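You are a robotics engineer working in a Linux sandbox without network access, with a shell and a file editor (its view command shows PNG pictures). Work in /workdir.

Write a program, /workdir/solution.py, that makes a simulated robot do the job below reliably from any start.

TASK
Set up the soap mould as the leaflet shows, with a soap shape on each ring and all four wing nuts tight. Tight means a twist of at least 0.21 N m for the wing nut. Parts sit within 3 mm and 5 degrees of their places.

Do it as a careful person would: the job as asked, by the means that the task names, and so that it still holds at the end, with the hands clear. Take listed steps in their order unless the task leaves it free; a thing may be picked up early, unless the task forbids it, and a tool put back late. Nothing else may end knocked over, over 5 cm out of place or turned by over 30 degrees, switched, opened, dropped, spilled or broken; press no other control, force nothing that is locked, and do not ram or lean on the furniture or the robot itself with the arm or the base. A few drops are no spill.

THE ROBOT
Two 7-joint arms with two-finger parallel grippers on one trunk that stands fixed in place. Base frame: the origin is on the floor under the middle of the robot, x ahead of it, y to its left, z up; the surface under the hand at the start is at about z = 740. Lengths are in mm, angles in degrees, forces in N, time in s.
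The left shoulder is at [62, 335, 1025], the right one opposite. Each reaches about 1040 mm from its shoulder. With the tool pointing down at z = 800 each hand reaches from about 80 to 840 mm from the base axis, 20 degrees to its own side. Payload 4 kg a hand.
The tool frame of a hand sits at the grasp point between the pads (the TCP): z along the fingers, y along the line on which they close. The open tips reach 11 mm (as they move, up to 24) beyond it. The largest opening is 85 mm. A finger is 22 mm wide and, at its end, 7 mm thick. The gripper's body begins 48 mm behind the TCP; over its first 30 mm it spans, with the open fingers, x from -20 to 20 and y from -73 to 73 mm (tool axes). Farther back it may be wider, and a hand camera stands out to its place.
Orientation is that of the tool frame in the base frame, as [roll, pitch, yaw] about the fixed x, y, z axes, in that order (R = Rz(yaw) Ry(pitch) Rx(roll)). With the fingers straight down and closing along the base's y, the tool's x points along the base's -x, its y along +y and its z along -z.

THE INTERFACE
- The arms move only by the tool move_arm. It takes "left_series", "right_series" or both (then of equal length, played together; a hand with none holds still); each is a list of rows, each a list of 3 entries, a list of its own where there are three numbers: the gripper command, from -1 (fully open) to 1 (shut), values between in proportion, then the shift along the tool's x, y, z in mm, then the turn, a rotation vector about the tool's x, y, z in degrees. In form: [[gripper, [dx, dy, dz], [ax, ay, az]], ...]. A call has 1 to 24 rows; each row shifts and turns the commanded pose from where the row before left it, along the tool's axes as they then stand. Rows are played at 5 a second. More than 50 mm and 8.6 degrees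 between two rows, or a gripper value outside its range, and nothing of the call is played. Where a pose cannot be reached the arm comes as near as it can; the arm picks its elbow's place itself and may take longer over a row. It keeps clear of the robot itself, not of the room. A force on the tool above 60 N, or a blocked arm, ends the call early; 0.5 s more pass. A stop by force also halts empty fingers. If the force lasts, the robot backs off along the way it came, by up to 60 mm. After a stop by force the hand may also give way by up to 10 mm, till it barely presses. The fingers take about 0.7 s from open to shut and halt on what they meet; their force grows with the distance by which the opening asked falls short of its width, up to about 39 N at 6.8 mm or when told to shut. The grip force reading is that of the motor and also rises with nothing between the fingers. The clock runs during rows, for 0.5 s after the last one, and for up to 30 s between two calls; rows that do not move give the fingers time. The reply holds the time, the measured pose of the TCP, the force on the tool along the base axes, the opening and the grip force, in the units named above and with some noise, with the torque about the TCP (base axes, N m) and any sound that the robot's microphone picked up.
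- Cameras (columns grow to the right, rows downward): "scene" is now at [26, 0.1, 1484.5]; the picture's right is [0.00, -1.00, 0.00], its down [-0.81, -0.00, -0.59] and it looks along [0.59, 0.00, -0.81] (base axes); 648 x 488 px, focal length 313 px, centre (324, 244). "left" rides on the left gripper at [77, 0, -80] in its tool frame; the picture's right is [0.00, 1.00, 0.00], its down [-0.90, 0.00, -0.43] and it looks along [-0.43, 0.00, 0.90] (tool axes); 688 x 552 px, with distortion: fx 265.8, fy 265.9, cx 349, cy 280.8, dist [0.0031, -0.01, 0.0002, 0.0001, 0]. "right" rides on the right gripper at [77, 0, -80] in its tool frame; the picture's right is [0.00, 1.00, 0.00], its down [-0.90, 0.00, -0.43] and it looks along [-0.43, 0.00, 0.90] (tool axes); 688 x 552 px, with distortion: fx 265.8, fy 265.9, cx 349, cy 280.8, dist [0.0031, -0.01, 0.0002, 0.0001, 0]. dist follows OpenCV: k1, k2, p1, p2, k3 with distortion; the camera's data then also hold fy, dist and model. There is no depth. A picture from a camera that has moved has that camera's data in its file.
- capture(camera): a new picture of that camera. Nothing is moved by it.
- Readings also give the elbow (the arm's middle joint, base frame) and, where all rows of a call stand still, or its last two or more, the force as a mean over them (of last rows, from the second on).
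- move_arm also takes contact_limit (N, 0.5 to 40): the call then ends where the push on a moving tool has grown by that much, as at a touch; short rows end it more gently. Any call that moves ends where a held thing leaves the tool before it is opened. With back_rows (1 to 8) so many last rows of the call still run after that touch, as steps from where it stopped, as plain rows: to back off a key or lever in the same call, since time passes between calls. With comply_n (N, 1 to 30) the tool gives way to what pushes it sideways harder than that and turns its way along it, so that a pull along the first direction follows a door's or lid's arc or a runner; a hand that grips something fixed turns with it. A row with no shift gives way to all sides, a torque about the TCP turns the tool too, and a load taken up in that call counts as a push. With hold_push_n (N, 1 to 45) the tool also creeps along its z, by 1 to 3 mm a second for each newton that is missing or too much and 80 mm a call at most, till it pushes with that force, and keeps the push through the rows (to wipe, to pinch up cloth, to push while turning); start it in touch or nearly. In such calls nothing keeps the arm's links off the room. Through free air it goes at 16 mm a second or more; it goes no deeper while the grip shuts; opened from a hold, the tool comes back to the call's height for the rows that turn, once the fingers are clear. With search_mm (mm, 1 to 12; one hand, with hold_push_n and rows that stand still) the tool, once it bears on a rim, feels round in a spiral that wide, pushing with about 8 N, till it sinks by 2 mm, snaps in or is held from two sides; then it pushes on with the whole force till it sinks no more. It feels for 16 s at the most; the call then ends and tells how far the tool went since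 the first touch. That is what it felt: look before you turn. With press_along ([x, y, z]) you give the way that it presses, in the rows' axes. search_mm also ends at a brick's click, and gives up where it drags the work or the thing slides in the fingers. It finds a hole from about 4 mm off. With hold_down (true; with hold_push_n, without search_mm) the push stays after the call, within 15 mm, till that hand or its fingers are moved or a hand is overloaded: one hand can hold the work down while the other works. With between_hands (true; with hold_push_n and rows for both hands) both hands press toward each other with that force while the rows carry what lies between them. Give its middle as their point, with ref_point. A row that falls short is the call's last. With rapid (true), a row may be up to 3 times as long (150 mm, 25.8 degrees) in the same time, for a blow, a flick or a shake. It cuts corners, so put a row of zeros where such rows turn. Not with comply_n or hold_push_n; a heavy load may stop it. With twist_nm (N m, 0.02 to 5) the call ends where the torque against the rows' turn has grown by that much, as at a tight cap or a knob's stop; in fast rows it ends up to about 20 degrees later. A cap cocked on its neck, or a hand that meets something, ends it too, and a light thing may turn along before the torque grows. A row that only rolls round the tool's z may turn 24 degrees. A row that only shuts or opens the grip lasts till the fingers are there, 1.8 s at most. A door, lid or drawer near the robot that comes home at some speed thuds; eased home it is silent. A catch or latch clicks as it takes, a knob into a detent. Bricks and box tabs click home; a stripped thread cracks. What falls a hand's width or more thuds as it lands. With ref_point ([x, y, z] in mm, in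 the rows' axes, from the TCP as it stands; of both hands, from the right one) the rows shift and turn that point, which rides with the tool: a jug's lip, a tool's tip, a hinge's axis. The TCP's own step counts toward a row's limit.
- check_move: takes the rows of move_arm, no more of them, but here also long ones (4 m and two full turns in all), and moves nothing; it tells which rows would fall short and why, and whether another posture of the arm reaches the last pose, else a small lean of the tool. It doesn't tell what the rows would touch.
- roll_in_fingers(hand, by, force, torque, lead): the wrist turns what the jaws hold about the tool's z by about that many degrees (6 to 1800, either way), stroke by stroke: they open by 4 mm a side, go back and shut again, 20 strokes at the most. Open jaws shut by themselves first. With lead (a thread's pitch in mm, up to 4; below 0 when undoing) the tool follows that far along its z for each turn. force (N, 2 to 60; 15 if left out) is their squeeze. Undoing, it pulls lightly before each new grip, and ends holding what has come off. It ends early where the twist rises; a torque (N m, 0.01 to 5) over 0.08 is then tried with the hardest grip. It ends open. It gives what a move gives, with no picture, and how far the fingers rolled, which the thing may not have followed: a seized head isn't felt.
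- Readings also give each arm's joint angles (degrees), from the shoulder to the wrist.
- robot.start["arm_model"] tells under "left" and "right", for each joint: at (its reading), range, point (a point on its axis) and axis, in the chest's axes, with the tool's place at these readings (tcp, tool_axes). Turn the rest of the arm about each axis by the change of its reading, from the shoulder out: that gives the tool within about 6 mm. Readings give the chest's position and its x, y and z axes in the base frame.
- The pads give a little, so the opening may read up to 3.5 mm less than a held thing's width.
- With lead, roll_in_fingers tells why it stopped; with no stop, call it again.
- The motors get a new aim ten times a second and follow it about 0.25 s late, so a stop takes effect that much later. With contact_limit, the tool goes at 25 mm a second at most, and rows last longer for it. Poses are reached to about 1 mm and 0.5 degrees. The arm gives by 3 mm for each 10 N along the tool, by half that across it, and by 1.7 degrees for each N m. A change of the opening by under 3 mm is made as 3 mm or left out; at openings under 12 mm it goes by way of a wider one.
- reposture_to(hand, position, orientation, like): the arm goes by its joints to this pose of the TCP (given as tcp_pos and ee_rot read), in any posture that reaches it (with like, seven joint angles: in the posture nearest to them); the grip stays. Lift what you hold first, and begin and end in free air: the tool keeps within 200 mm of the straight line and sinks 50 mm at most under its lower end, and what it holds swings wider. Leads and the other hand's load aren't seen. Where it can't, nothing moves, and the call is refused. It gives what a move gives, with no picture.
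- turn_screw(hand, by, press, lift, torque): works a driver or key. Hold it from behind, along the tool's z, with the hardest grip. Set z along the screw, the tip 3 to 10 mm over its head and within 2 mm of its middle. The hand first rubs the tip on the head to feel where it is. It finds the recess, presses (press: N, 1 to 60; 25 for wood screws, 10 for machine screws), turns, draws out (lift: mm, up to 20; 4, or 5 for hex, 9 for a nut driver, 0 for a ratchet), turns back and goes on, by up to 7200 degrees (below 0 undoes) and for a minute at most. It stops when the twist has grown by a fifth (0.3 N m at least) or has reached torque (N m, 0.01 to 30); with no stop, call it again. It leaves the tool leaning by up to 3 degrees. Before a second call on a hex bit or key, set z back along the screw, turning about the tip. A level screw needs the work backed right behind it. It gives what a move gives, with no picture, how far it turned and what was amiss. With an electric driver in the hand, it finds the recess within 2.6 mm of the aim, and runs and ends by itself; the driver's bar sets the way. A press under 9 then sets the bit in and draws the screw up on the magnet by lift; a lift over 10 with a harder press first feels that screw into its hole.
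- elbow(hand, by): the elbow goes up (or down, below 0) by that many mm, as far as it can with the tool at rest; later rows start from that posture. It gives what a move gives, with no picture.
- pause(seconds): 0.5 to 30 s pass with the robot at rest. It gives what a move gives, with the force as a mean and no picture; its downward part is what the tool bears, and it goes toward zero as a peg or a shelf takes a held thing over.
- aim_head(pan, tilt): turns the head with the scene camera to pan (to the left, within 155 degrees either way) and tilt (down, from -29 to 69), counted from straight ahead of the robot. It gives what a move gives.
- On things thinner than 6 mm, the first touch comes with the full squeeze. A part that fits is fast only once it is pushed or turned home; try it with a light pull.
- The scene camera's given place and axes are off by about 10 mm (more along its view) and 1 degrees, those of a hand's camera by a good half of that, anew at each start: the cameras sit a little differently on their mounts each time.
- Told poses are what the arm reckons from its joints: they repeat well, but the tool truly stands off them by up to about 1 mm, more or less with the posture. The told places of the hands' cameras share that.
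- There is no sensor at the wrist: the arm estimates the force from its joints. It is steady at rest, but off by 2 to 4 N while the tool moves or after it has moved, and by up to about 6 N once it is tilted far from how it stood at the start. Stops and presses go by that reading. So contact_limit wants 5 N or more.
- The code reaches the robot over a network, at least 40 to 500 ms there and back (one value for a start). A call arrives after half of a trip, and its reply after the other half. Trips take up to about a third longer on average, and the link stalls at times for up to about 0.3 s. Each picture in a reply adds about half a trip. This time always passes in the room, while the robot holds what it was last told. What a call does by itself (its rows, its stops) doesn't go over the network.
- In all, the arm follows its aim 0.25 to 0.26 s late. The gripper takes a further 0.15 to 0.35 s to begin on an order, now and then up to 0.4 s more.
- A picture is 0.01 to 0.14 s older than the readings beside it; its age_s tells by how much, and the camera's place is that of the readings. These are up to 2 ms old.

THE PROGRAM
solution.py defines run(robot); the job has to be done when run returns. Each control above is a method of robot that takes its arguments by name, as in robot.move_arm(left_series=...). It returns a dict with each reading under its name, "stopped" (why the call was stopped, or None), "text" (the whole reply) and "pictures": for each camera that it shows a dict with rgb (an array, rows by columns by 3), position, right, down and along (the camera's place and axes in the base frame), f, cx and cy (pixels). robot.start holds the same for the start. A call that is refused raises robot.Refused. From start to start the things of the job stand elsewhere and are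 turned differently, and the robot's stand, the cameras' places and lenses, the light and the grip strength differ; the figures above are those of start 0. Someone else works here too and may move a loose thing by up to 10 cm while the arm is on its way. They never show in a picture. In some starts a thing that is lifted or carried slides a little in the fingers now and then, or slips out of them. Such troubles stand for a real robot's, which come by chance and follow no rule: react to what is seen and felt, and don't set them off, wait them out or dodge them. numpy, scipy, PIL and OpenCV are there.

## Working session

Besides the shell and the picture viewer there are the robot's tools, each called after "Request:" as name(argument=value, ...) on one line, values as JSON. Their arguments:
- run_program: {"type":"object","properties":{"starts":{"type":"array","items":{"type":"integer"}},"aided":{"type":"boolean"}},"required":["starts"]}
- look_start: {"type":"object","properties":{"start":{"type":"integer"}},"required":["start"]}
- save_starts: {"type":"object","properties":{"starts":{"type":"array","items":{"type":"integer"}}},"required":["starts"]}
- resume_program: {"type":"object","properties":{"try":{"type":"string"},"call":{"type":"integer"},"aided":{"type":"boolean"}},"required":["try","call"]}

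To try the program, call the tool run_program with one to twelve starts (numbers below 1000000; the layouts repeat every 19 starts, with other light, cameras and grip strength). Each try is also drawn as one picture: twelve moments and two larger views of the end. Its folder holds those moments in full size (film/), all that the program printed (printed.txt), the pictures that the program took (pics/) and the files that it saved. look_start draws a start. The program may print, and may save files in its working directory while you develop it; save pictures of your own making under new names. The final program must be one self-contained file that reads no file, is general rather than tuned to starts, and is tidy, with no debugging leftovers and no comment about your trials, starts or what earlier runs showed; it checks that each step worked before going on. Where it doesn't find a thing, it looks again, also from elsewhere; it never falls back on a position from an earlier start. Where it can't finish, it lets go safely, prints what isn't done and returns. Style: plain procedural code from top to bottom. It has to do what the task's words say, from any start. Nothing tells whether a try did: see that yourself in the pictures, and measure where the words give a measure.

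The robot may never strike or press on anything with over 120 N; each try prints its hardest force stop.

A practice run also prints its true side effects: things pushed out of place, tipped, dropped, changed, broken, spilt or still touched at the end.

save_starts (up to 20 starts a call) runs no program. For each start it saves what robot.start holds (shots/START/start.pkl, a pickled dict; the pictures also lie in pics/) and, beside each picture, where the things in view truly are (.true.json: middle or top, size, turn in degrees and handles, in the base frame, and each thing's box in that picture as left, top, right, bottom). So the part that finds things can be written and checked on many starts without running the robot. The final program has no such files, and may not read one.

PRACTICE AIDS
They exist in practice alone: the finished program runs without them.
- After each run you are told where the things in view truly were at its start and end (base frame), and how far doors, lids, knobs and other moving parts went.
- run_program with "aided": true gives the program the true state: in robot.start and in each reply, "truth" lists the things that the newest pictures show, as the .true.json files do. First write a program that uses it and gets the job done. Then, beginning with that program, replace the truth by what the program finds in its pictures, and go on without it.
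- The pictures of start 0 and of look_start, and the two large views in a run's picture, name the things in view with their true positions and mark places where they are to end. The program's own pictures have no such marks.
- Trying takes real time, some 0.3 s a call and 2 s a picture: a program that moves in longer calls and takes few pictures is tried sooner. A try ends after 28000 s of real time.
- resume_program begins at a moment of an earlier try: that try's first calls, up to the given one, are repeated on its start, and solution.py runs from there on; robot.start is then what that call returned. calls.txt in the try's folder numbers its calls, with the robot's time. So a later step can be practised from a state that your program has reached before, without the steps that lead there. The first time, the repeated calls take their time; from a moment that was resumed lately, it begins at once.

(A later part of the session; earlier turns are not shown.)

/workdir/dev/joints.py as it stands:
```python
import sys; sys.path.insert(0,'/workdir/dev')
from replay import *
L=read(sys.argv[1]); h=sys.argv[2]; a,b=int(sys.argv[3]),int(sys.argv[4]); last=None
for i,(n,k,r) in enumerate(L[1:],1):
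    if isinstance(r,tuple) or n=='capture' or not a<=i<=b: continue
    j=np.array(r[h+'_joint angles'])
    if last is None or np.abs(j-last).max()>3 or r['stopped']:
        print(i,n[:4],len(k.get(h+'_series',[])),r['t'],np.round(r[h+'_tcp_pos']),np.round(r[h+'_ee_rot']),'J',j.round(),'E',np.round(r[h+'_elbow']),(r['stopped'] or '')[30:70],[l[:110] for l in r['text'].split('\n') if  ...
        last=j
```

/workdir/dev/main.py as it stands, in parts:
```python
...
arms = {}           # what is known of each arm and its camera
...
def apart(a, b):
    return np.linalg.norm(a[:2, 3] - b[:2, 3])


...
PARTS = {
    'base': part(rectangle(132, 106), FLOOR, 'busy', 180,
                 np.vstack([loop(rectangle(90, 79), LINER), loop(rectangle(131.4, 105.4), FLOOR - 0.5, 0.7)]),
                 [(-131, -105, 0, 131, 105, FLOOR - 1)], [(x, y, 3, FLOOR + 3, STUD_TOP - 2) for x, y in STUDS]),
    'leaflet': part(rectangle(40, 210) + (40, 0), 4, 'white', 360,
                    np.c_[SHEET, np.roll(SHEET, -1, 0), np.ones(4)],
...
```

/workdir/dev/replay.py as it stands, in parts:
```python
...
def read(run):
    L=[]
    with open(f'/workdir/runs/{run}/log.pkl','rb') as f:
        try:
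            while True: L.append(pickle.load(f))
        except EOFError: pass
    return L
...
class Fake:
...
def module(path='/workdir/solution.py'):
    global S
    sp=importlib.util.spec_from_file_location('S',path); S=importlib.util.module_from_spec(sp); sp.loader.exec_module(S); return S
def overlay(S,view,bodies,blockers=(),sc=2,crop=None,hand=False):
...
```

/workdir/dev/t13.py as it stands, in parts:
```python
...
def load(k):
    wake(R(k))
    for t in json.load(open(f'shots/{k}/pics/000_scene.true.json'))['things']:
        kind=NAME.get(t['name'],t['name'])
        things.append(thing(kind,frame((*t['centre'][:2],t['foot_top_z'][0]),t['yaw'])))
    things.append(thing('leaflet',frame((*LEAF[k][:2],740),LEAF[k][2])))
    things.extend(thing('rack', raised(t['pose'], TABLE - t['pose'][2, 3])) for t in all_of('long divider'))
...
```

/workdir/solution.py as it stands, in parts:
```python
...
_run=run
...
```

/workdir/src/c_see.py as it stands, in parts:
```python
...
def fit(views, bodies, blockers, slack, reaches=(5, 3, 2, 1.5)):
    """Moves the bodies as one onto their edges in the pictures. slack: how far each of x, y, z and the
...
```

Request:
run_program(starts=[10,13,5], aided=true)

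```text
start 10: the program crashed; ended at 369 s after 185 calls; force stops 0; side effects: none; picture: runs/011_start10/film.png
truly, at the start (base frame, mm): mould base middle [525.0, -34.0, 781.0], turned -91.0 degrees; long divider middle [397.0, -286.0, 768.0], turned -86.0 degrees; long wall middle [334.0, 303.0, 760.0], turned -91.0 degrees; end wall middle [431.0, -283.0, 768.0], turned -86.0 degrees; cross divider middle [333.0, -291.0, 768.0], turned -86.0 degrees; clamp bar middle [455.0, 294.0, 746.0], turned 97.0 degrees; long wall middle [390.0, 276.0, 760.0], turned 88.0 degrees; end wall middle [468.0, -280.0, 768.0], turned -86.0 degrees; cross divider middle [365.0, -288.0, 768.0], turned -86.0 degrees; clamp bar middle [524.0, 254.0, 746.0], turned -86.0 degrees; soap heart middle [613.0, -424.0, 752.0], turned 121.0 degrees; soap star middle [357.0, -462.0, 752.0], turned 162.0 degrees; soap flower middle [739.0, -410.0, 752.0], turned 97.0 degrees; soap flower middle [531.0, -261.0, 752.0], turned -154.0 degrees; soap star middle [461.0, -419.0, 752.0], turned 50.0 degrees; soap heart middle [543.0, -366.0, 752.0], turned -87.0 degrees
truly, at the end (base frame, mm): mould base middle [525.0, -34.0, 781.0], turned -91.0 degrees; long divider middle [527.0, -33.0, 778.0], turned -91.0 degrees; long wall middle [436.0, -33.0, 778.0], turned -91.0 degrees; end wall middle [524.0, -131.0, 778.0], turned -1.0 degrees; cross divider middle [333.0, -291.0, 768.0], turned -86.0 degrees; clamp bar middle [455.0, 294.0, 746.0], turned 97.0 degrees; long wall middle [616.0, -36.0, 778.0], turned 89.0 degrees; end wall middle [529.0, 63.0, 778.0], turned 179.0 degrees; cross divider middle [365.0, -288.0, 768.0], turned -86.0 degrees; clamp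 bar middle [524.0, 254.0, 746.0], turned -86.0 degrees; soap heart middle [613.0, -424.0, 752.0], turned 121.0 degrees; soap star middle [357.0, -462.0, 752.0], turned 162.0 degrees; soap flower middle [739.0, -410.0, 752.0], turned 97.0 degrees; soap flower middle [531.0, -261.0, 752.0], turned -154.0 degrees; soap star middle [461.0, -419.0, 752.0], turned 50.0 degrees; soap heart middle [543.0, -366.0, 752.0], turned -87.0 degrees
rr [ 0.6 -1.3 -0. ] 0.7
      near end wall 0.72 [ 468.64 -280.94  768.  ] -85.48 err [ 0.6 -0.9 -0. ] 0.5
      width 12.0 12.0
      held 0.85 mould 0.88 in hand [-0.47 -0.18  0.63] [ 0.39 -0.16 -0.02]
      held 0.91 mould 0.85 in hand [-0.48 -0.22  0.66] [ 0.63 -0.17 -0.06]
      line up 3 [-0.25  0.19  1.28] 0.11
      end [ 0.3 -0.5 -0.4] [-0.4  0.7  2.3]
   placed 0.76 mould 0.83 end wall [-0.71  0.67 -1.28] [-0.33 -0.02  0.36]
end wall right 150
      hover end wall 0.71 [ 430.69 -282.81  768.  ] -85.24 err [-0.3  0.2  0. ] 0.8
      near end wall 0.77 [ 430.74 -283.    768.  ] -85.35 err [-0.3 -0.   0. ] 0.6
      width 12.0 12.0
      held 0.87 mould 0.81 in hand [-1.18 -0.04 -0.35] [ 0.14 -0.04  0.17]
      held 0.89 mould 0.83 in hand [-1.16 -0.11  0.31] [ 0.37 -0.68  0.07]
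      line up 1 [ 0.12 -0.17  0.38] -0.18
      end [ 0.9  0.  -0.6] [-1.6  0.1  5.7]
   placed 0.78 mould 0.82 end wall [ 0.16 -0.36 -1.4 ] [0.25 0.14 0.06]
long divider right 147
      hover long divider 0.86 [ 396.77 -285.95  768.  ] 94.19 err [-0.2  0.1  0. ] 0.2
      near long divider 0.86 [ 396.58 -286.08  768.  ] 94.27 err [-0.4 -0.1  0. ] 0.3
      width 4.0 4.0
      held 0.95 mould 0.74 in hand [-0.1   0.14  0.82] [-0.33 -0.18  0.05]
      held 0.92 mould 0.70 in hand [-0.07  0.11  0.85] [-0.3  -0.14  0.08]
      line up 2 [ 0.26 -0.09  0.06] 0.08
      end [ 0.6  0.8 -0.9] [-1.7  0.4  3.7]
   placed 0.90 mould 0.70 long divider [ 1.16 -0.43  0.12] [0.27 0.62 0.01]
cross divider left 153
Traceback (most recent call last):
  File "solution.py", line 1152, in run
    _run(_Rec(robot,REPLAY,NCALL))
    ~~~~^^^^^^^^^^^^^^^^^^^^^^^^^^
  File "solution.py", line 1108, in run
    set_part(robot, 'cross divider', frame((x, 0, LINER), 90), 40)
    ~~~~~~~~^^^^^^^^^^^^^^^^^^^^^^^^^^^^^^^^^^^^^^^^^^^^^^^^^^^^^^
  File "solution.py", line 1092, in set_part
    if take(robot, body, grip):
       ~~~~^^^^^^^^^^^^^^^^^^^
  File "solution.py", line 1017, in take
    travel(robot, hand, raised(body['pose'] @ hold, HOVER))
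    ~~~~~~^^^^^^^^^^^^^^^^^^^^^^^^^^^^^^^^^^^^^^^^^^^^^^^^^
  File "solution.py", line 390, in travel
    raise Trouble('the %s hand cannot get to %s' % (hand, goal[:3, 3].round()))
<run_path>.Trouble: the left hand cannot get to [ 363. -266.  876.]

start 13: the program crashed; ended at 341 s after 234 calls; force stops 0; side effects: sm cross0 is still touched; picture: runs/011_start13/film.png
truly, at the start (base frame, mm): mould base middle [494.0, -76.0, 781.0], turned -170.0 degrees; long divider middle [438.0, -351.0, 768.0], turned -95.0 degrees; long wall middle [362.0, 365.0, 760.0], turned 85.0 degrees; end wall middle [472.0, -353.0, 768.0], turned -95.0 degrees; cross divider middle [375.0, -345.0, 768.0], turned -95.0 degrees; clamp bar middle [512.0, 259.0, 746.0], turned -84.0 degrees; long wall middle [452.0, 289.0, 760.0], turned 89.0 degrees; end wall middle [651.0, -322.0, 760.0], turned 89.0 degrees; cross divider middle [406.0, -348.0, 768.0], turned -95.0 degrees; clamp bar middle [575.0, 219.0, 746.0], turned -93.0 degrees; soap heart middle [745.0, -350.0, 752.0], turned -171.0 degrees; soap star middle [608.0, -476.0, 752.0], turned 101.0 degrees; soap flower middle [607.0, -268.0, 752.0], turned 30.0 degrees; soap flower middle [581.0, -368.0, 752.0], turned -19.0 degrees; soap star middle [733.0, -408.0, 752.0], turned 39.0 degrees; soap heart middle [717.0, -254.0, 752.0], turned -89.0 degrees
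truly, at the end (base frame, mm): mould base middle [494.0, -76.0, 781.0], turned -170.0 degrees; long divider middle [494.0, -75.0, 778.0], turned -170.0 degrees; long wall middle [478.0, 13.0, 778.0], turned -170.0 degrees; end wall middle [399.0, -92.0, 778.0], turned -80.0 degrees; cross divider middle [463.0, -80.0, 800.0], turned -80.0 degrees; clamp bar middle [512.0, 259.0, 746.0], turned -84.0 degrees; long wall middle [509.0, -165.0, 778.0], turned 10.0 degrees; end wall middle [590.0, -58.0, 778.0], turned 100.0 degrees; cross divider middle [524.0, -70.0, 778.0], turned -80.0 degrees; clamp bar middle [575.0, 219.0, 746.0], turned -93.0 degrees; soap heart middle [745.0, -350.0, 752.0], turned -171.0 degrees; soap star middle [608.0, -476.0, 752.0], turned 101.0 degrees; soap flower middle [607.0, -268.0, 752.0], turned 30.0 degrees; soap flower middle [581.0, -368.0, 752.0], turned -19.0 degrees; soap star middle [733.0, -408.0, 752.0], turned 39.0 degrees; soap heart middle [717.0, -254.0, 752.0], turned -89.0 degrees
768.  ] 85.38 err [ 0.6  1.  -0. ] 0.4
      near long divider 0.91 [ 439.65 -350.21  768.  ] 85.51 err [ 0.6  0.8 -0. ] 0.5
      width 4.0 4.0
      held 0.92 mould 0.68 in hand [-1.15  0.45  0.39] [ 0.3  -3.11 -0.21]
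      held 0.89 mould 0.65 in hand [-1.15  0.42  0.3 ] [ 0.28 -3.2  -0.19]
      line up 2 [ 0.12 -0.16 -0.59] -0.09
      end [0.3 0.2 1.9] [-0.4 -0.2  0.5]
   placed 0.76 mould 0.75 long divider [-0.09  0.57 -0.29] [-0.01  0.15 -0.33]
cross divider right 150
      hover cross divider 0.97 [ 407.86 -347.78  768.  ] 85.51 err [ 0.9  0.2 -0. ] 0.5
      near cross divider 0.89 [ 407.49 -347.76  768.  ] 85.37 err [ 0.5  0.2 -0. ] 0.4
      width 4.0 4.0
      held 0.73 mould 0.74 in hand [-0.92  0.69  0.22] [ 0.12 -0.02 -0.44]
      held 0.86 mould 0.64 in hand [2.24 0.51 2.41] [ 0.22  4.66 -0.21]
      line up 0 [-0.01  0.1   1.46] -0.13
      end [ 0.8 -2.4 -0.1] [-0.8 -0.1  8.9]
   placed 0.88 mould 0.74 cross divider [-0.28 -0.49 -0.67] [ 0.45  0.3  -0.03]
cross divider right 139
      hover cross divider 0.91 [ 375.79 -345.27  768.  ] 85.21 err [ 0.8 -0.3  0. ] 0.2
      near cross divider 0.94 [ 375.62 -345.51  768.  ] 85.36 err [ 0.6 -0.5  0. ] 0.4
      width 4.0 4.0
      held 0.88 mould 0.72 in hand [ 1.08  0.56 -0.2 ] [ 0.09  0.97 -0.26]
      held 0.87 mould 0.67 in hand [ 0.91  0.61 -0.1 ] [ 0.22  1.65 -0.3 ]
      line up 1 [ 0.16 -0.26 -0.28] -0.08
  # 231 move_arm right {'contact_limit': 8} t 338.5 [460.0, -58.2, 823.0] [-180.0, 0.7, 100.0] w 4.0 F [-0.1, -1.3, 1.1] M [0.11, 0.22, -0.08] stopped in row 6 (right hand): the force on the tool changed by as much as was asked; the commanded pose now l []
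      end [ 0.6 -0.7 26.5] [-1.3  0.   1.6]
Traceback (most recent call last):
  File "solution.py", line 1152, in run
    _run(_Rec(robot,REPLAY,NCALL))
    ~~~~^^^^^^^^^^^^^^^^^^^^^^^^^^
  File "solution.py", line 1108, in run
    set_part(robot, 'cross divider', frame((x, 0, LINER), 90), 40)
    ~~~~~~~~^^^^^^^^^^^^^^^^^^^^^^^^^^^^^^^^^^^^^^^^^^^^^^^^^^^^^^
  File "solution.py", line 1093, in set_part
    return put(robot, body, grip, inverse(base) @ grip['goal'], entry)
  File "solution.py", line 1072, in put
    raise Trouble('the %s does not go home' % kind)
<run_path>.Trouble: the cross divider does not go home

start 5: the program crashed; ended at 193 s after 81 calls; force stops 0; side effects: none; picture: runs/011_start5/film.png
truly, at the start (base frame, mm): mould base middle [390.0, 58.0, 781.0], turned -2.0 degrees; long divider middle [321.0, -162.0, 768.0], turned -98.0 degrees; long wall middle [230.0, 379.0, 760.0], turned -88.0 degrees; end wall middle [355.0, -166.0, 768.0], turned -98.0 degrees; cross divider middle [257.0, -153.0, 768.0], turned -98.0 degrees; clamp bar middle [370.0, 435.0, 746.0], turned -89.0 degrees; long wall middle [292.0, 418.0, 760.0], turned 84.0 degrees; end wall middle [392.0, -171.0, 768.0], turned -98.0 degrees; cross divider middle [289.0, -157.0, 768.0], turned -98.0 degrees; clamp bar middle [477.0, 318.0, 746.0], turned -120.0 degrees; soap heart middle [646.0, -192.0, 752.0], turned 24.0 degrees; soap star middle [433.0, -339.0, 752.0], turned 108.0 degrees; soap flower middle [506.0, -110.0, 752.0], turned -150.0 degrees; soap flower middle [553.0, -321.0, 752.0], turned -148.0 degrees; soap star middle [475.0, -252.0, 752.0], turned -158.0 degrees; soap heart middle [212.0, -14.0, 752.0], turned 66.0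 degrees
truly, at the end (base frame, mm): mould base middle [390.0, 58.0, 781.0], turned -2.0 degrees; long divider middle [321.0, -162.0, 768.0], turned -98.0 degrees; long wall middle [393.0, 148.0, 778.0], turned 178.0 degrees; end wall middle [355.0, -166.0, 768.0], turned -98.0 degrees; cross divider middle [257.0, -153.0, 768.0], turned -98.0 degrees; clamp bar middle [370.0, 435.0, 746.0], turned -89.0 degrees; long wall middle [292.0, 418.0, 760.0], turned 84.0 degrees; end wall middle [392.0, -171.0, 768.0], turned -98.0 degrees; cross divider middle [289.0, -157.0, 768.0], turned -98.0 degrees; clamp bar middle [477.0, 318.0, 746.0], turned -120.0 degrees; soap star middle [433.0, -339.0, 752.0], turned 108.0 degrees; soap flower middle [506.0, -110.0, 752.0], turned -150.0 degrees; soap flower middle [553.0, -321.0, 752.0], turned -148.0 degrees; soap star middle [475.0, -252.0, 752.0], turned -158.0 degrees; soap heart middle [212.0, -14.0, 752.0], turned 66.0 degrees; wing nut middle [513.0, 479.0, 749.0], turned 102.0 degrees
     found 0.81 star 0.89 [ 433.6  -337.89  752.  ] 36.55 err [ 0.6  1.1 -0. ] 0.6
      found 0.79 wing nut 0.60 [649.52 423.44 749.  ] -3.91 
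      found 0.78 wing nut 0.63 [583.23 599.51 749.  ] 145.26 
      found 0.77 wing nut 0.61 [610.14 381.49 749.  ] 116.96 
      found 0.76 wing nut 0.60 [512.92 479.74 749.  ] 115.39 
[('heart', array([-62., -41.]), np.float64(0.0)), ('heart', array([62., 41.]), np.float64(180.0)), ('star', array([ 0., 41.]), np.float64(180.0)), ('star', array([  0., -41.]), np.float64(0.0)), ('flower', array([-62.,  41.]), np.float64(0.0)), ('flower', array([ 62., -41.]), np.float64(0.0))]
long wall right 139
      hover long wall 0.99 [229.71 378.9  760.  ] -87.89 err [-0.3 -0.1  0. ] 0.1
      near long wall 0.99 [230.07 378.79 760.  ] -87.85 err [ 0.1 -0.2  0. ] 0.2
      width 19.9 20.0
      held 0.96 mould 0.97 in hand [ 0.14 -0.33 -1.  ] [-0.01  0.13  0.05]
      held 0.98 mould 0.97 in hand [ 0.17 -0.33 -0.98] [-0.03  0.15  0.04]
      line up 2 [-0.01 -0.36 -0.8 ] -0.11
      end [0.5 0.3 0.5] [-2.3 -0.8  3.5]
   placed 0.96 mould 0.84 long wall [-0.45 -0.35  0.08] [ 0.33 -0.11  0.12]
long wall right 124
  # 81 move_arm right {} t 192.6 [312.5, 424.0, 895.4] [-177.1, -25.8, 80.9] w 85.0 F [-0.6, 0.1, 0.5] M [-0.1, -0.16, -0.11] stopped in row 6 (left hand): the arm was blocked (hand on the other arm); the commanded pose is now the measu ['stops so far: 1']
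Traceback (most recent call last):
  File "solution.py", line 1152, in run
    _run(_Rec(robot,REPLAY,NCALL))
    ~~~~^^^^^^^^^^^^^^^^^^^^^^^^^^
  File "solution.py", line 1103, in run
    set_part(robot, 'long wall', frame((0, y, FLOOR), yaw), STUD_TOP - FLOOR)
    ~~~~~~~~^^^^^^^^^^^^^^^^^^^^^^^^^^^^^^^^^^^^^^^^^^^^^^^^^^^^^^^^^^^^^^^^^
  File "solution.py", line 1092, in set_part
    if take(robot, body, grip):
       ~~~~^^^^^^^^^^^^^^^^^^^
  File "solution.py", line 1017, in take
    travel(robot, hand, raised(body['pose'] @ hold, HOVER))
    ~~~~~~^^^^^^^^^^^^^^^^^^^^^^^^^^^^^^^^^^^^^^^^^^^^^^^^^
  File "solution.py", line 387, in travel
    raise Trouble('the %s hand was %s' % (hand, stopped))
<run_path>.Trouble: the right hand was stopped in row 6 (left hand): the arm was blocked (hand on the other arm); the commanded pose is now the measured one
```

```bash
cd /workdir && tail -n +22 runs/011_start13/printed.txt | head -60; python3 dev/joints.py 011_start10 left 170 190; python3 dev/joints.py 011_start5 right 60 90;  python3 dev/joints.py 011_start5 left 60 90; ls runs/011_start13/pics | tail -8
```

```text
[('heart', array([62., 41.]), np.float64(180.0)), ('heart', array([-62., -41.]), np.float64(0.0)), ('star', array([ 0., 41.]), np.float64(180.0)), ('star', array([  0., -41.]), np.float64(0.0)), ('flower', array([-62.,  41.]), np.float64(0.0)), ('flower', array([ 62., -41.]), np.float64(0.0))]
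long wall left 153
      hover long wall 0.99 [451.67 289.21 760.  ] 88.52 err [-0.3  0.2 -0. ] -0.5
      near long wall 0.98 [451.6  288.98 760.  ] 88.52 err [-0.4 -0.  -0. ] -0.5
      width 20.0 20.0
      held 0.92 mould 0.92 in hand [-0.07 -0.05  0.05] [0.01 0.32 0.12]
      held 0.90 mould 0.92 in hand [-0.07 -0.05  0.04] [-0.02  0.32  0.12]
      line up 2 [ 0.06  0.18 -0.  ] -0.04
      end [ 0.  -0.7  0.7] [-0.6  0.3  1.4]
   placed 0.84 mould 0.94 long wall [ 0.15 -1.05  0.28] [-0.28  0.02  0.04]
long wall left 134
      hover long wall 0.99 [361.4 364.8 760. ] 85.32 err [-0.6 -0.2 -0. ] 0.3
      near long wall 0.98 [361.37 364.8  760.  ] 85.3 err [-0.6 -0.2 -0. ] 0.3
      width 20.0 20.0
      held 0.86 mould 0.78 in hand [-0.04  0.11 -0.14] [-0.53 -0.15  0.05]
      held 0.85 mould 0.76 in hand [-0.07  0.23 -0.78] [-0.34  0.18  0.11]
      line up 1 [-0.02  0.03  0.45] 0.01
      end [-0.2 -0.   1.3] [-0.1 -0.6  3.1]
   placed 0.97 mould 0.79 long wall [ 0.1  -0.03 -0.16] [-0.04 -0.05 -0.02]
end wall right 153
      hover end wall 0.63 [ 651.91 -321.23  760.  ] 88.51 err [ 0.9  0.8 -0. ] -0.5
      near end wall 0.70 [ 652.54 -321.46  760.  ] 88.78 err [ 1.5  0.5 -0. ] -0.2
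      width 12.1 12.0
      held 0.90 mould 0.80 in hand [0.05 0.23 2.75] [0.1  1.83 0.18]
      held 0.88 mould 0.74 in hand [0.17 0.2  3.97] [0.26 2.59 0.15]
      line up 5 [ 0.79  0.07 -0.63] -0.01
      end [ 0.9 -0.8 -1.8] [-0.6  0.7  1.5]
   placed 0.84 mould 0.80 end wall [ 0.26 -1.24 -1.5 ] [-0.06 -0.09  0.19]
end wall right 149
      hover end wall 0.80 [ 473.19 -353.07  768.  ] -94.2 err [ 1.2 -0.1 -0. ] 0.8
      near end wall 0.87 [ 473.38 -353.02  768.  ] -94.52 err [ 1.4 -0.  -0. ] 0.5
      width 12.1 12.0
      held 0.82 mould 0.66 in hand [ 0.35 -0.36  1.87] [ 0.49  0.09 -0.01]
      held 0.82 mould 0.70 in hand [ 1.02 -0.33  1.19] [0.65 0.63 0.01]
      line up 3 [-0.36  0.12  0.06] 0.07
      end [ 0.3  0.8 -0.4] [-1.2 -1.5  0.1]
   placed 0.87 mould 0.66 end wall [ 0.59  0.41 -1.18] [ 0.29  0.28 -0.  ]
long divider right 156
      hover long divider 0.84 [ 439.63 -350.03  768.  ] 85.38 err [ 0.6  1.  -0. ] 0.4
      near long divider 0.91 [ 439.65 -350.21  768.  ] 85.51 err [ 0.6  0.8 -0. ] 0.5
      width 4.0 4.0
      held 0.92 mould 0.68 in hand [-1.15  0.45  0.39] [ 0.3  -3.11 -0.21]
      held 0.89 mould 0.65 in hand [-1.15  0.42  0.3 ] [ 0.28 -3.2  -0.19]
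      line up 2 [ 0.12 -0.16 -0.59] -0.09
      end [0.3 0.2 1.9] [-0.4 -0.2  0.5]
   placed 0.76 mould 0.75 long divider [-0.09  0.57 -0.29] [-0.01  0.15 -0.33]
cross divider right 150
      hover cross divider 0.97 [ 407.86 -347.78  768.  ] 85.51 err [ 0.9  0.2 -0. ] 0.5
      near cross divider 0.89 [ 407.49 -347.76  768.  ] 85.37 err [ 0.5  0.2 -0. ] 0.4
      width 4.0 4.0
      held 0.73 mould 0.74 in hand [-0.92  0.69  0.22] [ 0.12 -0.02 -0.44]
      held 0.86 mould 0.64 in hand [2.24 0.51 2.41] [ 0.22  4.66 -0.21]
      line up 0 [-0.01  0.1   1.46] -0.13
      end [ 0.8 -2.4 -0.1] [-0.8 -0.1  8.9]
   placed 0.88 mould 0.74 cross divider [-0.28 -0.49 -0.67] [ 0.45  0.3  -0.03]
cross divider right 139
      hover cross divider 0.91 [ 375.79 -345.27  768.  ] 85.21 err [ 0.8 -0.3  0. ] 0.2
      near cross divider 0.94 [ 375.62 -345.51  768.  ] 85.36 err [ 0.6 -0.5  0. ] 0.4
      width 4.0 4.0
      held 0.88 mould 0.72 in hand [ 1.08  0.56 -0.2 ] [ 0.09  0.97 -0.26]
170 move 0 340.0 [ 370.  396. 1029.] [-180.    0.   90.] J [-12.   3.   1. 107.  -0.  70. -77.] E [  79.  339. 1445.]  []
184 move 19 367.4 [ 363. -199.  903.] [-180.   -0.   94.] J [  53.   49.  -16.   60.   12.   73. -161.] E [ 254.   81. 1303.]  ['left hand out of reach, approached as far as the arm can: row 16 (row 16: the arm would meet the other arm; sh']
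60 move 1 148.0 [229. 386. 814.] [-180.  -12.   92.] J [75. 63.  1. 45. -5. 61. 19.] E [ 161.   32. 1214.]  []
61 move 10 151.0 [231. 386. 777.] [-180.  -12.   92.] J [75. 66.  0. 46. -5. 57. 19.] E [ 163.   39. 1198.]  []
64 move 18 158.8 [400. 148. 869.] [-180.  -12.   -2.] J [ 76.  44.  29.  80. -12.  53. -50.] E [ 138.  -44. 1323.]  []
73 move 14 173.6 [400. 148. 799.] [180. -12.  -2.] J [ 76.  50.  28.  83. -16.  45. -49.] E [ 146.  -16. 1291.]  []
76 move 6 180.1 [400. 148. 883.] [-180.  -12.   -2.] J [ 76.  44.  30.  79. -12.  55. -50.] E [ 134.  -47. 1327.]  []
80 move 17 189.4 [318. 412. 885.] [-176.  -30.   81.] J [ 65.  56.  -5.  55. -10.  42.  21.] E [ 214.  -19. 1263.]  []
81 move 6 192.6 [312. 424. 895.] [-177.  -26.   81.] J [ 62.  60. -19.  44.  10.  53.   9.] E [ 236.  -11. 1236.] the arm was blocked (hand on the other a []
60 move 0 148.0 [ 370.  395. 1027.] [-180.    0.   90.] J [-32.   4. -21. 106.   1.  70. -80.] E [  79.  349. 1445.]  []
81 move 0 192.6 [ 350.  444. 1030.] [-176.   -5.   86.] J [-33.   4. -19. 106.   8.  72. -74.] E [  80.  350. 1445.] the arm was blocked (hand on the other a []
249_right.json
249_right.png
256_right.json
256_right.png
259_right.json
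259_right.png
266_right.json
266_right.png
```

View /workdir/runs/011_start13/film.png

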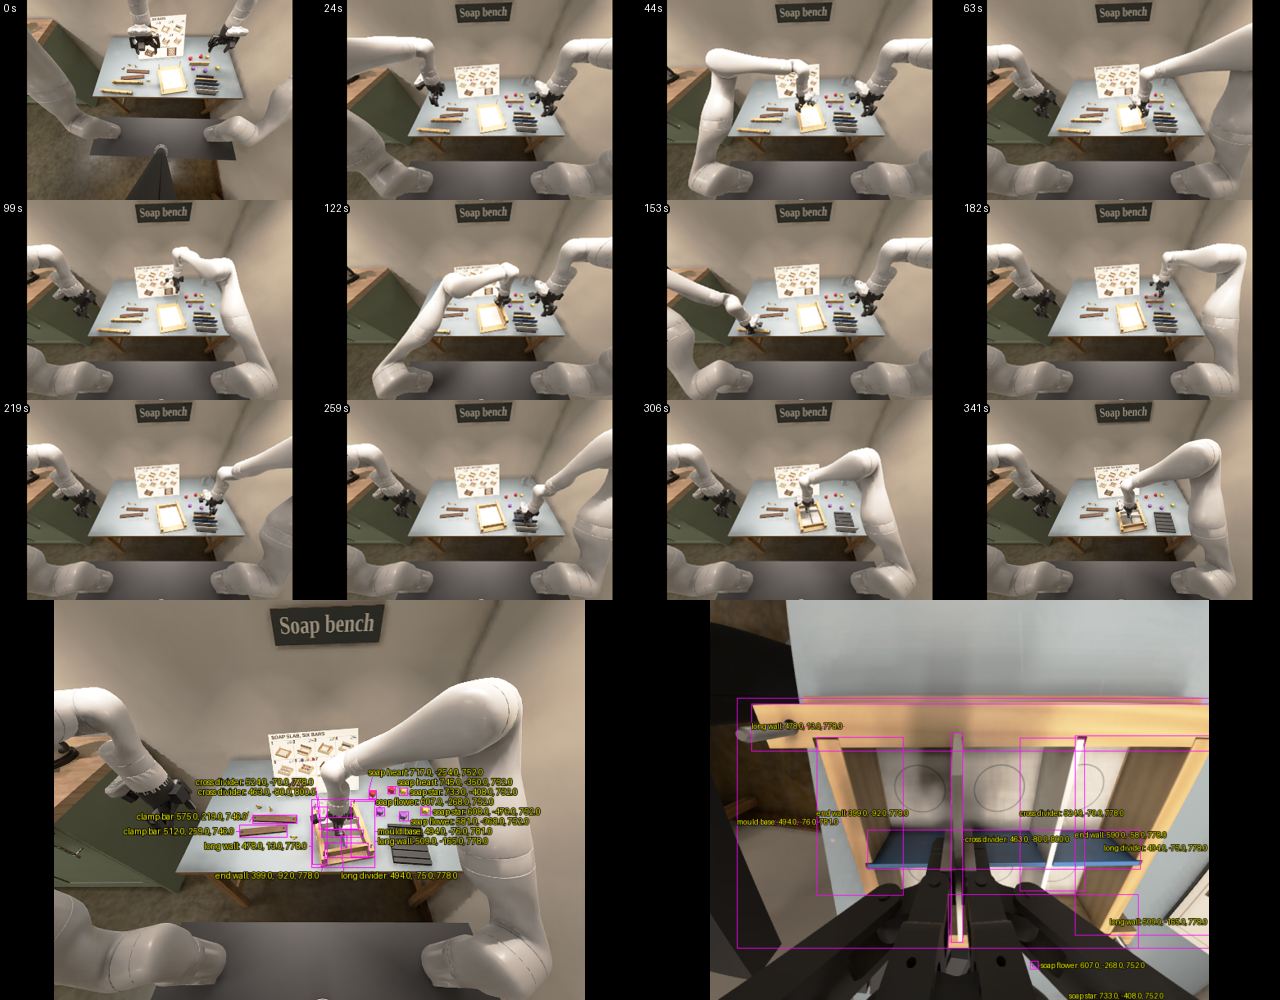

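```bash
cd /workdir && cat dev/t13.py dev/lib1.py; python3 - <<'E'
import sys; sys.path.insert(0,'/workdir/dev')
from replay import *
L=read('011_start10')
for h in ('left','right'):
    m=L[0]['arm_model'][h]; print(h,m['range'])
print(L[184][2]['text'][-700:]); print(L[185][2]['text'][-700:])
E
```

```text
import sys,pickle,time,json; sys.path.insert(0,'dev')
from main import *
class R:
    def __init__(s,k): s.start=pickle.load(open(f'shots/{k}/start.pkl','rb'))
    def reposture_to(s,**kw): return s.start
NAME={'mould base':'base','soap heart':'heart','soap star':'star','soap flower':'flower'}
LEAF={0:(754,26,1.4),1:(804,118,3),2:(682,-32,-.7),3:(652,-18,12.9),4:(782,170,-2.6),5:(576,104,-3),6:(694,102,2.3),7:(684,42,10.4),8:(700,-90,3.9),9:(716,-176,2.3),10:(677,-82,-6.7),11:(742,-120,6.7),12:(724,26,5.1),13:(748,21,6.6),14:(636,178,-1.6),15:(682,98,-7.4),16:(788,190,-9),17:(730,-126,-6.7),18:(812,-164,2.8)}
def load(k):
    wake(R(k))
    for t in json.load(open(f'shots/{k}/pics/000_scene.true.json'))['things']:
        kind=NAME.get(t['name'],t['name'])
        things.append(thing(kind,frame((*t['centre'][:2],t['foot_top_z'][0]),t['yaw'])))
    things.append(thing('leaflet',frame((*LEAF[k][:2],740),LEAF[k][2])))
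    things.extend(thing('rack', raised(t['pose'], TABLE - t['pose'][2, 3])) for t in all_of('long divider'))
if __name__=='__main__':
  jobs=[('long wall',frame((0,y,FLOOR),a)) for y,a in ((-90,0),(90,180))]+[('end wall',frame((x,0,FLOOR),a)) for x,a in ((97,90),(-97,-90))]+[('long divider',frame((0,0,LINER)))]+[('cross divider',frame((x,0,LINER),90)) for x in (31,-31)]
  jobs+=[(k,frame((s*x,s*41,LINER),90+90*s)) for k,x in (('flower',-62),('star',0),('heart',62)) for s in (1,-1)]+[('clamp bar',frame((x,0,RIM),90)) for x in (112,-112)]
  for k in map(int,sys.argv[1:]):
    load(k); base=all_of('base')[0]['pose']; out=[]; t0=time.time()
    for kind,place in jobs:
        o=[(choose_grip(b,base@place),b) for b in loose(kind)]
        o=[x for x in o if x[0]]
        if not o: out.append(kind+':NONE'); continue
        g,b=max(o,key=lambda x:x[0]['score'])
        lean=np.degrees(np.arccos(min(1,-g["hold"][2,2])))*np.sign(g['hold'][2,0])
        out.append('%s%s%d/%d'%(kind[:2],g['hand'][0].upper(),g['score'],lean))
        b['pose']=g['goal']; b['placed']=True
    studs=[[int(max(posture(h,tool_frame(apply(base,(x,y,110)),a))[1] for a in (0,90))) for h in HANDS] for x,y in STUDS]
    print(k,' '.join(out),studs,round(time.time()-t0))
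import numpy as np, cv2, time, pickle
from scipy.spatial.transform import Rotation as Rot
S={}
def note(r):
    S['r']=r
    return r
def pose(h):
    r=S['r']
    return np.array(r[h+'_tcp_pos'],float), Rot.from_euler('xyz',r[h+'_ee_rot'],degrees=True).as_matrix()
def down(yaw,pitch=0):
    return Rot.from_euler('z',yaw,degrees=True).as_matrix()@np.diag([-1.,1,-1])@Rot.from_euler('y',pitch,degrees=True).as_matrix()
def rows_to(p0,R0,p1,R1,g,step=45,turn=8):
    rv=Rot.from_matrix(R0.T@R1).as_rotvec()
    n=int(max(1,np.ceil(np.linalg.norm(p1-p0)/step),np.ceil(np.degrees(np.linalg.norm(rv))/turn)))
    rows=[];R=R0
    for i in range(n):
        rows.append([g,(R.T@(p1-p0)/n).tolist(),np.degrees(rv/n).tolist()])
        R=R@Rot.from_rotvec(rv/n).as_matrix()
    return rows
def go(robot,h,p,R,g=-1,step=45,turn=8,**kw):
    p=np.array(p,float)
    rows=rows_to(*pose(h),p,R,g,step,turn)
    for i in range(0,len(rows),24):
        r=note(robot.move_arm(**{h+'_series':rows[i:i+24]},**kw))
        if r['stopped']: print('stopped',r['stopped']);break
    q,Q=pose(h)
    print(h,'t',r['t'],'err',np.round(q-p,1),np.round(np.degrees(Rot.from_matrix(Q@R.T).as_rotvec()),2),'J',r[h+'_joint angles'],'F',r[h+'_wrist_force'],list(r['pictures'].keys()))
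    return r
def snap(robot,c,name=None):
    r=robot.capture(camera=c)
    if name: pickle.dump(r,open(name+'.pkl','wb'))
    return r
def fk(m,q):
    R=np.eye(3);t=np.zeros(3);ax=[];pt=[]
    for a,p,d in zip(np.array(m['axis']),np.array(m['point']),np.radians(np.array(q)-m['at'])):
        ax.append(R@a);pt.append(R@p+t)
        Q=Rot.from_rotvec(a/np.linalg.norm(a)*d).as_matrix();t=t+R@(p-Q@p);R=R@Q
    return R@m['tcp']+t+[0,0,1024.8],R@np.array(m['tool_axes']).T,np.array(ax),np.array(pt)+[0,0,1024.8]
def ik(m,p,R,h,j3=0):
    az=np.degrees(np.arctan2(p[1]-(335 if h=='left' else -335),p[0]-62))
    phi=np.degrees(np.arctan2(R[1,0],R[0,0]))
    best=None
    for j7 in (-120,0,120):
        q=np.array([-az if h=='left' else az,35,j3,85,0,60,j7],float)
        for i in range(40):
            a,A,ax,pt=fk(m,q)
            e=np.r_[p-a,300*Rot.from_matrix(R@A.T).as_rotvec()]
            J=np.vstack([np.cross(ax,a-pt).T,300*ax.T]);J[:,2]=0
            q+=np.degrees(np.clip(np.linalg.solve(J.T@J+25*np.eye(7),J.T@e),-.4,.4))
        q[6]=(q[6]+180)%360-180
        if best is None or np.linalg.norm(e)<best[0]: best=(np.linalg.norm(e),q)
    return best[1]
left [[-175.0, 175.0], [-126.0, 126.0], [-175.0, 175.0], [2.0, 145.0], [-175.0, 175.0], [-117.0, 117.0], [-175.0, 175.0]]
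right [[-175.0, 175.0], [-126.0, 126.0], [-175.0, 175.0], [2.0, 145.0], [-175.0, 175.0], [-117.0, 117.0], [-175.0, 175.0]]
5.7, 59.5, 12.1, 73.3, -160.9]
left_elbow: [254.0, 81.1, 1303.1]
left hand out of reach, approached as far as the arm can: row 16 (row 16: the arm would meet the other arm; short by 30.0 mm and 0.0 degrees)
right_tcp_pos: [371.5, -335.7, 1029.5]
right_ee_rot: [-179.8, -0.2, 90.2]
right_wrist_force: [-0.3, 1.1, -0.4]
right_wrist_torque: [-0.3, -0.06, 0.12]
right_grip_width: 85.2
right_gripper_force: 0.1
right_joint angles: [-5.2, 2.4, -3.9, 107.4, 0.0, 70.4, 91.6]
right_elbow: [75.9, -337.0, 1445.0]
left joints allow a turn about the tool's z of: [360.0, -10.0]
chest position: [0.2, 0.0, 1024.8]
chest axes: [[1.0, -0.0001, 0.0], [0.0001, 1.0, 0.0], [0.0, 0.0, 1.0]]
head pan, tilt: [0.1, 48.1]
48.7, -15.7, 59.8, 12.1, 73.1, -160.8]
left_elbow: [254.0, 81.9, 1304.1]
left hand out of reach, approached as far as the arm can: row 1 (row 1: the arm would meet the other arm; short by 34.0 mm and 0.0 degrees)
right_tcp_pos: [371.5, -335.6, 1029.5]
right_ee_rot: [-179.8, -0.2, 90.2]
right_wrist_force: [-0.4, 1.3, -0.5]
right_wrist_torque: [-0.35, -0.07, 0.13]
right_grip_width: 85.2
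right_gripper_force: 0.0
right_joint angles: [-5.2, 2.4, -3.9, 107.4, 0.0, 70.5, 91.6]
right_elbow: [75.9, -337.0, 1445.0]
left joints allow a turn about the tool's z of: [360.0, -10.0]
chest position: [0.2, 0.0, 1024.8]
chest axes: [[1.0, 0.0, 0.0], [0.0, 1.0, 0.0], [0.0, 0.0, 1.0]]
head pan, tilt: [0.1, 48.1]
```

```bash
cd /workdir && cat > /tmp/v.py <<'E'
import sys,time,copy; sys.path.insert(0,'/workdir/dev')
from replay import *
import builtins
S=module('/workdir/runs/%s/solution.py'%sys.argv[1])
r=Fake(sys.argv[1])
V=[]; lk=S.look
def look(robot,hand):
    if V: V[-1]['things']=copy.deepcopy(S.things)
    v=lk(robot,hand); v['n']=r.n; V.append(v); return v
S.look=look
try: S._run(r)
except BaseException as e: print('end',repr(e))
V[-1]['things']=copy.deepcopy(S.things)
for v in V: v.pop('tones',None)
pickle.dump((V,S.arms),open('/tmp/%s.pkl'%sys.argv[1],'wb'))
print([v['n'] for v in V])
E
python3 /tmp/v.py 011_start13 | tail -2
```

```text
end Trouble('the cross divider does not go home')
[7, 10, 13, 16, 19, 22, 25, 30, 33, 36, 39, 42, 45, 48, 52, 56, 59, 66, 69, 79, 82, 85, 92, 95, 104, 108, 111, 118, 121, 135, 138, 141, 148, 151, 162, 165, 168, 175, 178, 188, 191, 194, 201, 204, 212, 215, 218, 225, 228, 234]
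```

```bash
cd /workdir && cat > /tmp/w.py <<'E'
import sys,time,copy; sys.path.insert(0,'/workdir/dev')
from replay import *
S=module()
V,A=pickle.load(open('/tmp/%s.pkl'%sys.argv[1],'rb')); S.arms.update(A)
ims=[]
for n in map(int,sys.argv[2:]):
    v=[v for v in V if v['n']==n][0]
    ims.append(overlay(S,v,[t for t in v['things'] if t['kind'] not in ('leaflet','rack')],sc=2,crop=(130,40,570,500)))
while len(ims)%2: ims.append(ims[0]*0)
cv2.imwrite('/tmp/o.png',np.vstack([np.hstack(ims[i:i+2]) for i in range(0,len(ims),2)]))
E
python3 /tmp/w.py 011_start13 108 212
```

```text
(no output)
```

View /tmp/o.png

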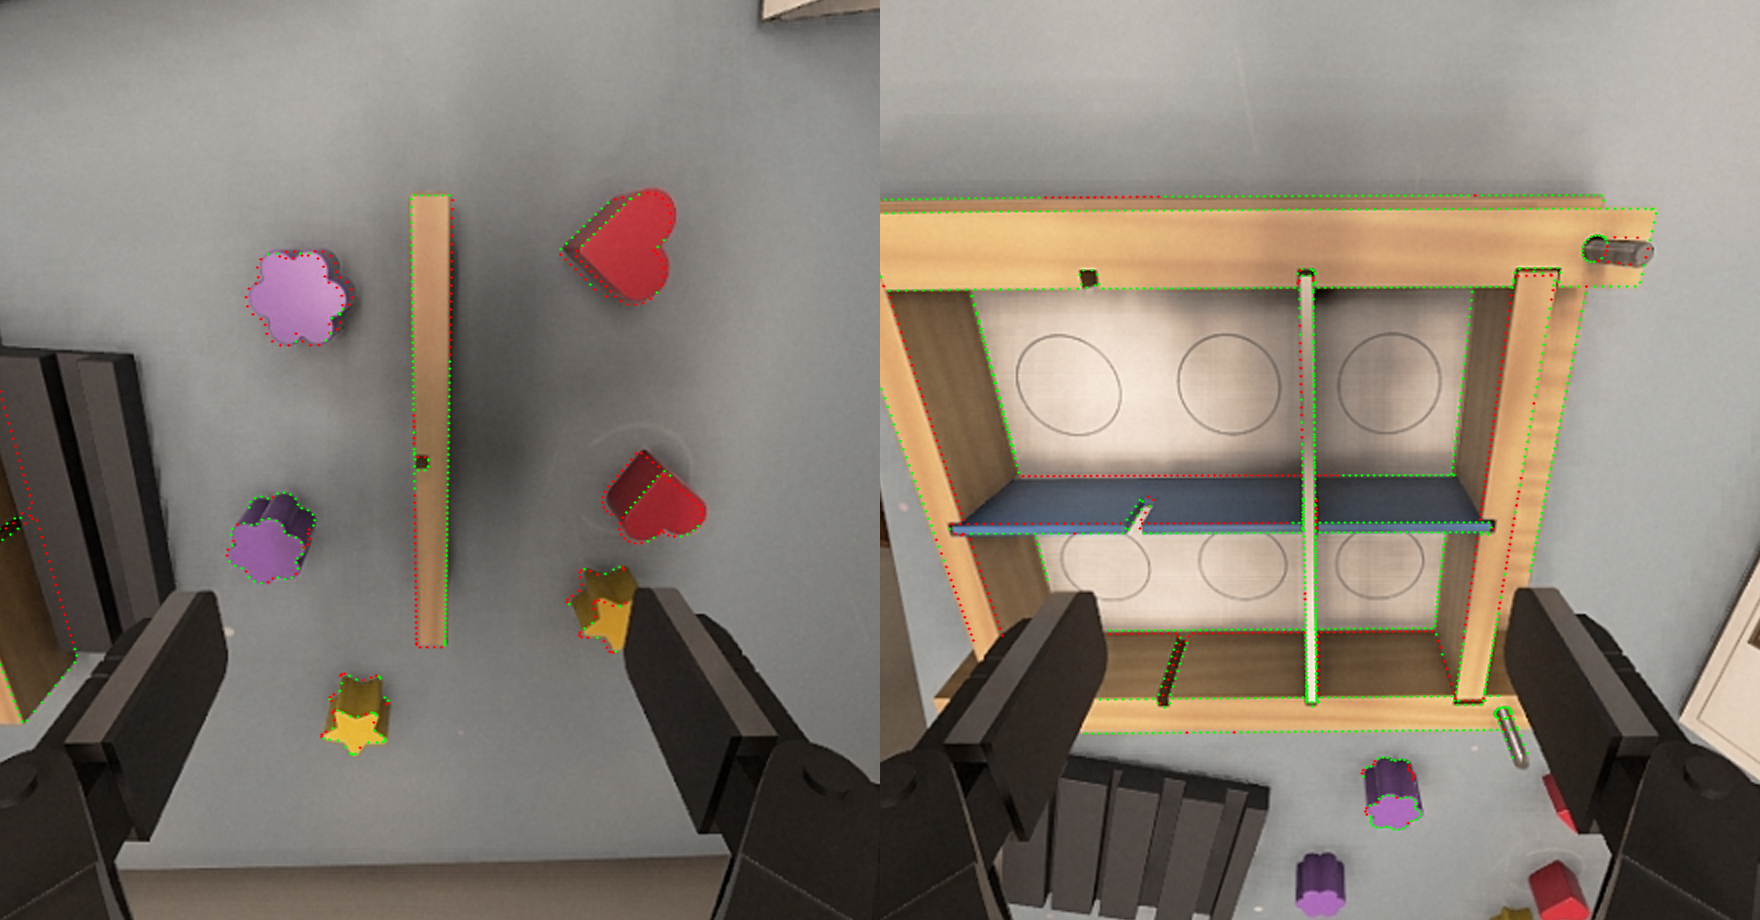

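```bash
cd /workdir && python3 /tmp/v.py 011_start10 | tail -1 && cat > /tmp/e.py <<'E'
import sys,time,copy; sys.path.insert(0,'/workdir/dev')
from replay import *
S=module()
kind='end wall'
sets=[]
for run in ('011_start13','011_start10'):
    V,A=pickle.load(open('/tmp/%s.pkl'%run,'rb')); S.arms.update(A)
    for v in V[15:]:
        for t in v['things']:
            if t['kind']==kind and S.apart(t['pose'],v['tool'])<130: sets.append((v,t,[o for o in v['things'] if o is not t]))
print(len(sets))
E0=S.PARTS[kind]['edges'].copy()
for hw in (6,5.7,5.4,5.1):
    out=[]
    for top in (40,39.6,39.2,38.8):
        E=E0.copy()
        for k in (0,3):
            m=(E[:,k+2]==40)
            E[m&(np.abs(E[:,k+1])==6),k+1]*=hw/6; E[m,k+2]=top
        S.PARTS[kind]['edges']=E
        out.append(np.mean([S.fit([v],[dict(t)],o,(2,2,0.01 if 'held' not in t or t['placed'] else 2,0.1,0.1,2),(3,2,1.5)) for v,t,o in sets]))
    print(hw,np.round(out,3).tolist())
E
python3 /tmp/e.py; python3 - <<'E'
import pickle,cv2,numpy as np
V,A=pickle.load(open('/tmp/011_start13.pkl','rb'))
ims=[cv2.resize([v for v in V if v['n']==n][0]['rgb'][y:y+130,x:x+150,::-1].astype(np.uint8),None,fx=5,fy=5,interpolation=cv2.INTER_CUBIC) for n,x,y in((111,275,130),(212,400,150))]
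cv2.imwrite('/tmp/o.png',np.hstack(ims))
E
```

```text
[7, 10, 13, 16, 19, 22, 25, 30, 33, 36, 39, 42, 45, 48, 51, 55, 58, 65, 68, 77, 80, 83, 90, 93, 103, 107, 110, 117, 120, 131, 134, 137, 144, 147, 156, 159, 162, 169, 172, 182]
43
6 [0.69, 0.699, 0.735, 0.693]
5.7 [0.785, 0.654, 0.672, 0.654]
5.4 [0.744, 0.647, 0.655, 0.65]
5.1 [0.578, 0.643, 0.652, 0.641]
```

View /tmp/o.png

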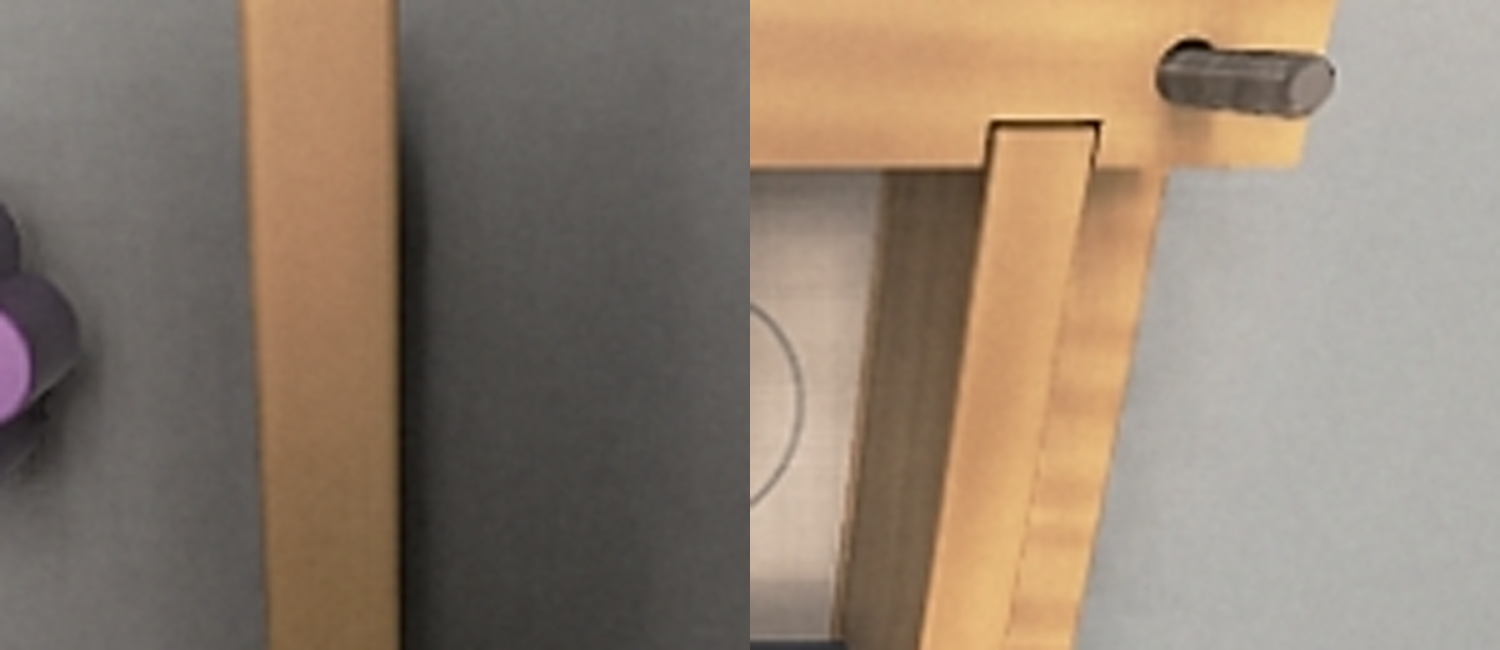

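```bash
cd /workdir && cat > /tmp/e.py <<'E'
import sys,time,copy; sys.path.insert(0,'/workdir/dev')
from replay import *
S=module()
for kind,W in (('end wall',6),('long divider',2),('cross divider',2),('long wall',10)):
  sets=[]
  for run in ('011_start13','011_start10'):
    V,A=pickle.load(open('/tmp/%s.pkl'%run,'rb')); S.arms.update(A)
    for v in V[15:]:
        for t in v['things']:
            if t['kind']==kind and S.apart(t['pose'],v['tool'])<130: sets.append((v,t,[o for o in v['things'] if o is not t]))
  print(kind,len(sets))
  E0=S.PARTS[kind]['edges'].copy(); S0=S.PARTS[kind]['solids'].copy()
  for d in (0,.2,.4,.6):
    out=[]
    for top in (40,39.5,39):
        sc=np.array([1,(W-d)/W,top/40]*2)
        S.PARTS[kind]['edges']=E0*np.r_[sc,1]; S.PARTS[kind]['solids']=S0*sc
        out.append(np.mean([S.fit([v],[dict(t)],o,(2,2,0.01 if 'held' not in t or t['placed'] else 2,0.1,0.1,2),(3,2,1.5)) for v,t,o in sets]))
    print(W-d,np.round(out,3).tolist())
  S.PARTS[kind]['edges']=E0; S.PARTS[kind]['solids']=S0
E
python3 /tmp/e.py
```

```text
end wall 43
6 [0.69, 0.694, 0.7]
5.8 [0.766, 0.765, 0.771]
5.6 [0.785, 0.784, 0.77]
5.4 [0.737, 0.722, 0.702]
long divider 22
2 [0.811, 0.829, 0.828]
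1.8 [0.845, 0.852, 0.85]
1.6 [0.819, 0.807, 0.798]
1.4 [0.696, 0.673, 0.66]
cross divider 33
2 [0.857, 0.876, 0.893]
1.8 [0.915, 0.926, 0.927]
1.6 [0.819, 0.829, 0.814]
1.4 [0.61, 0.593, 0.584]
long wall 48
10 [0.901, 0.879, 0.848]
9.8 [0.855, 0.816, 0.749]
9.6 [0.695, 0.669, 0.637]
9.4 [0.624, 0.607, 0.596]
```

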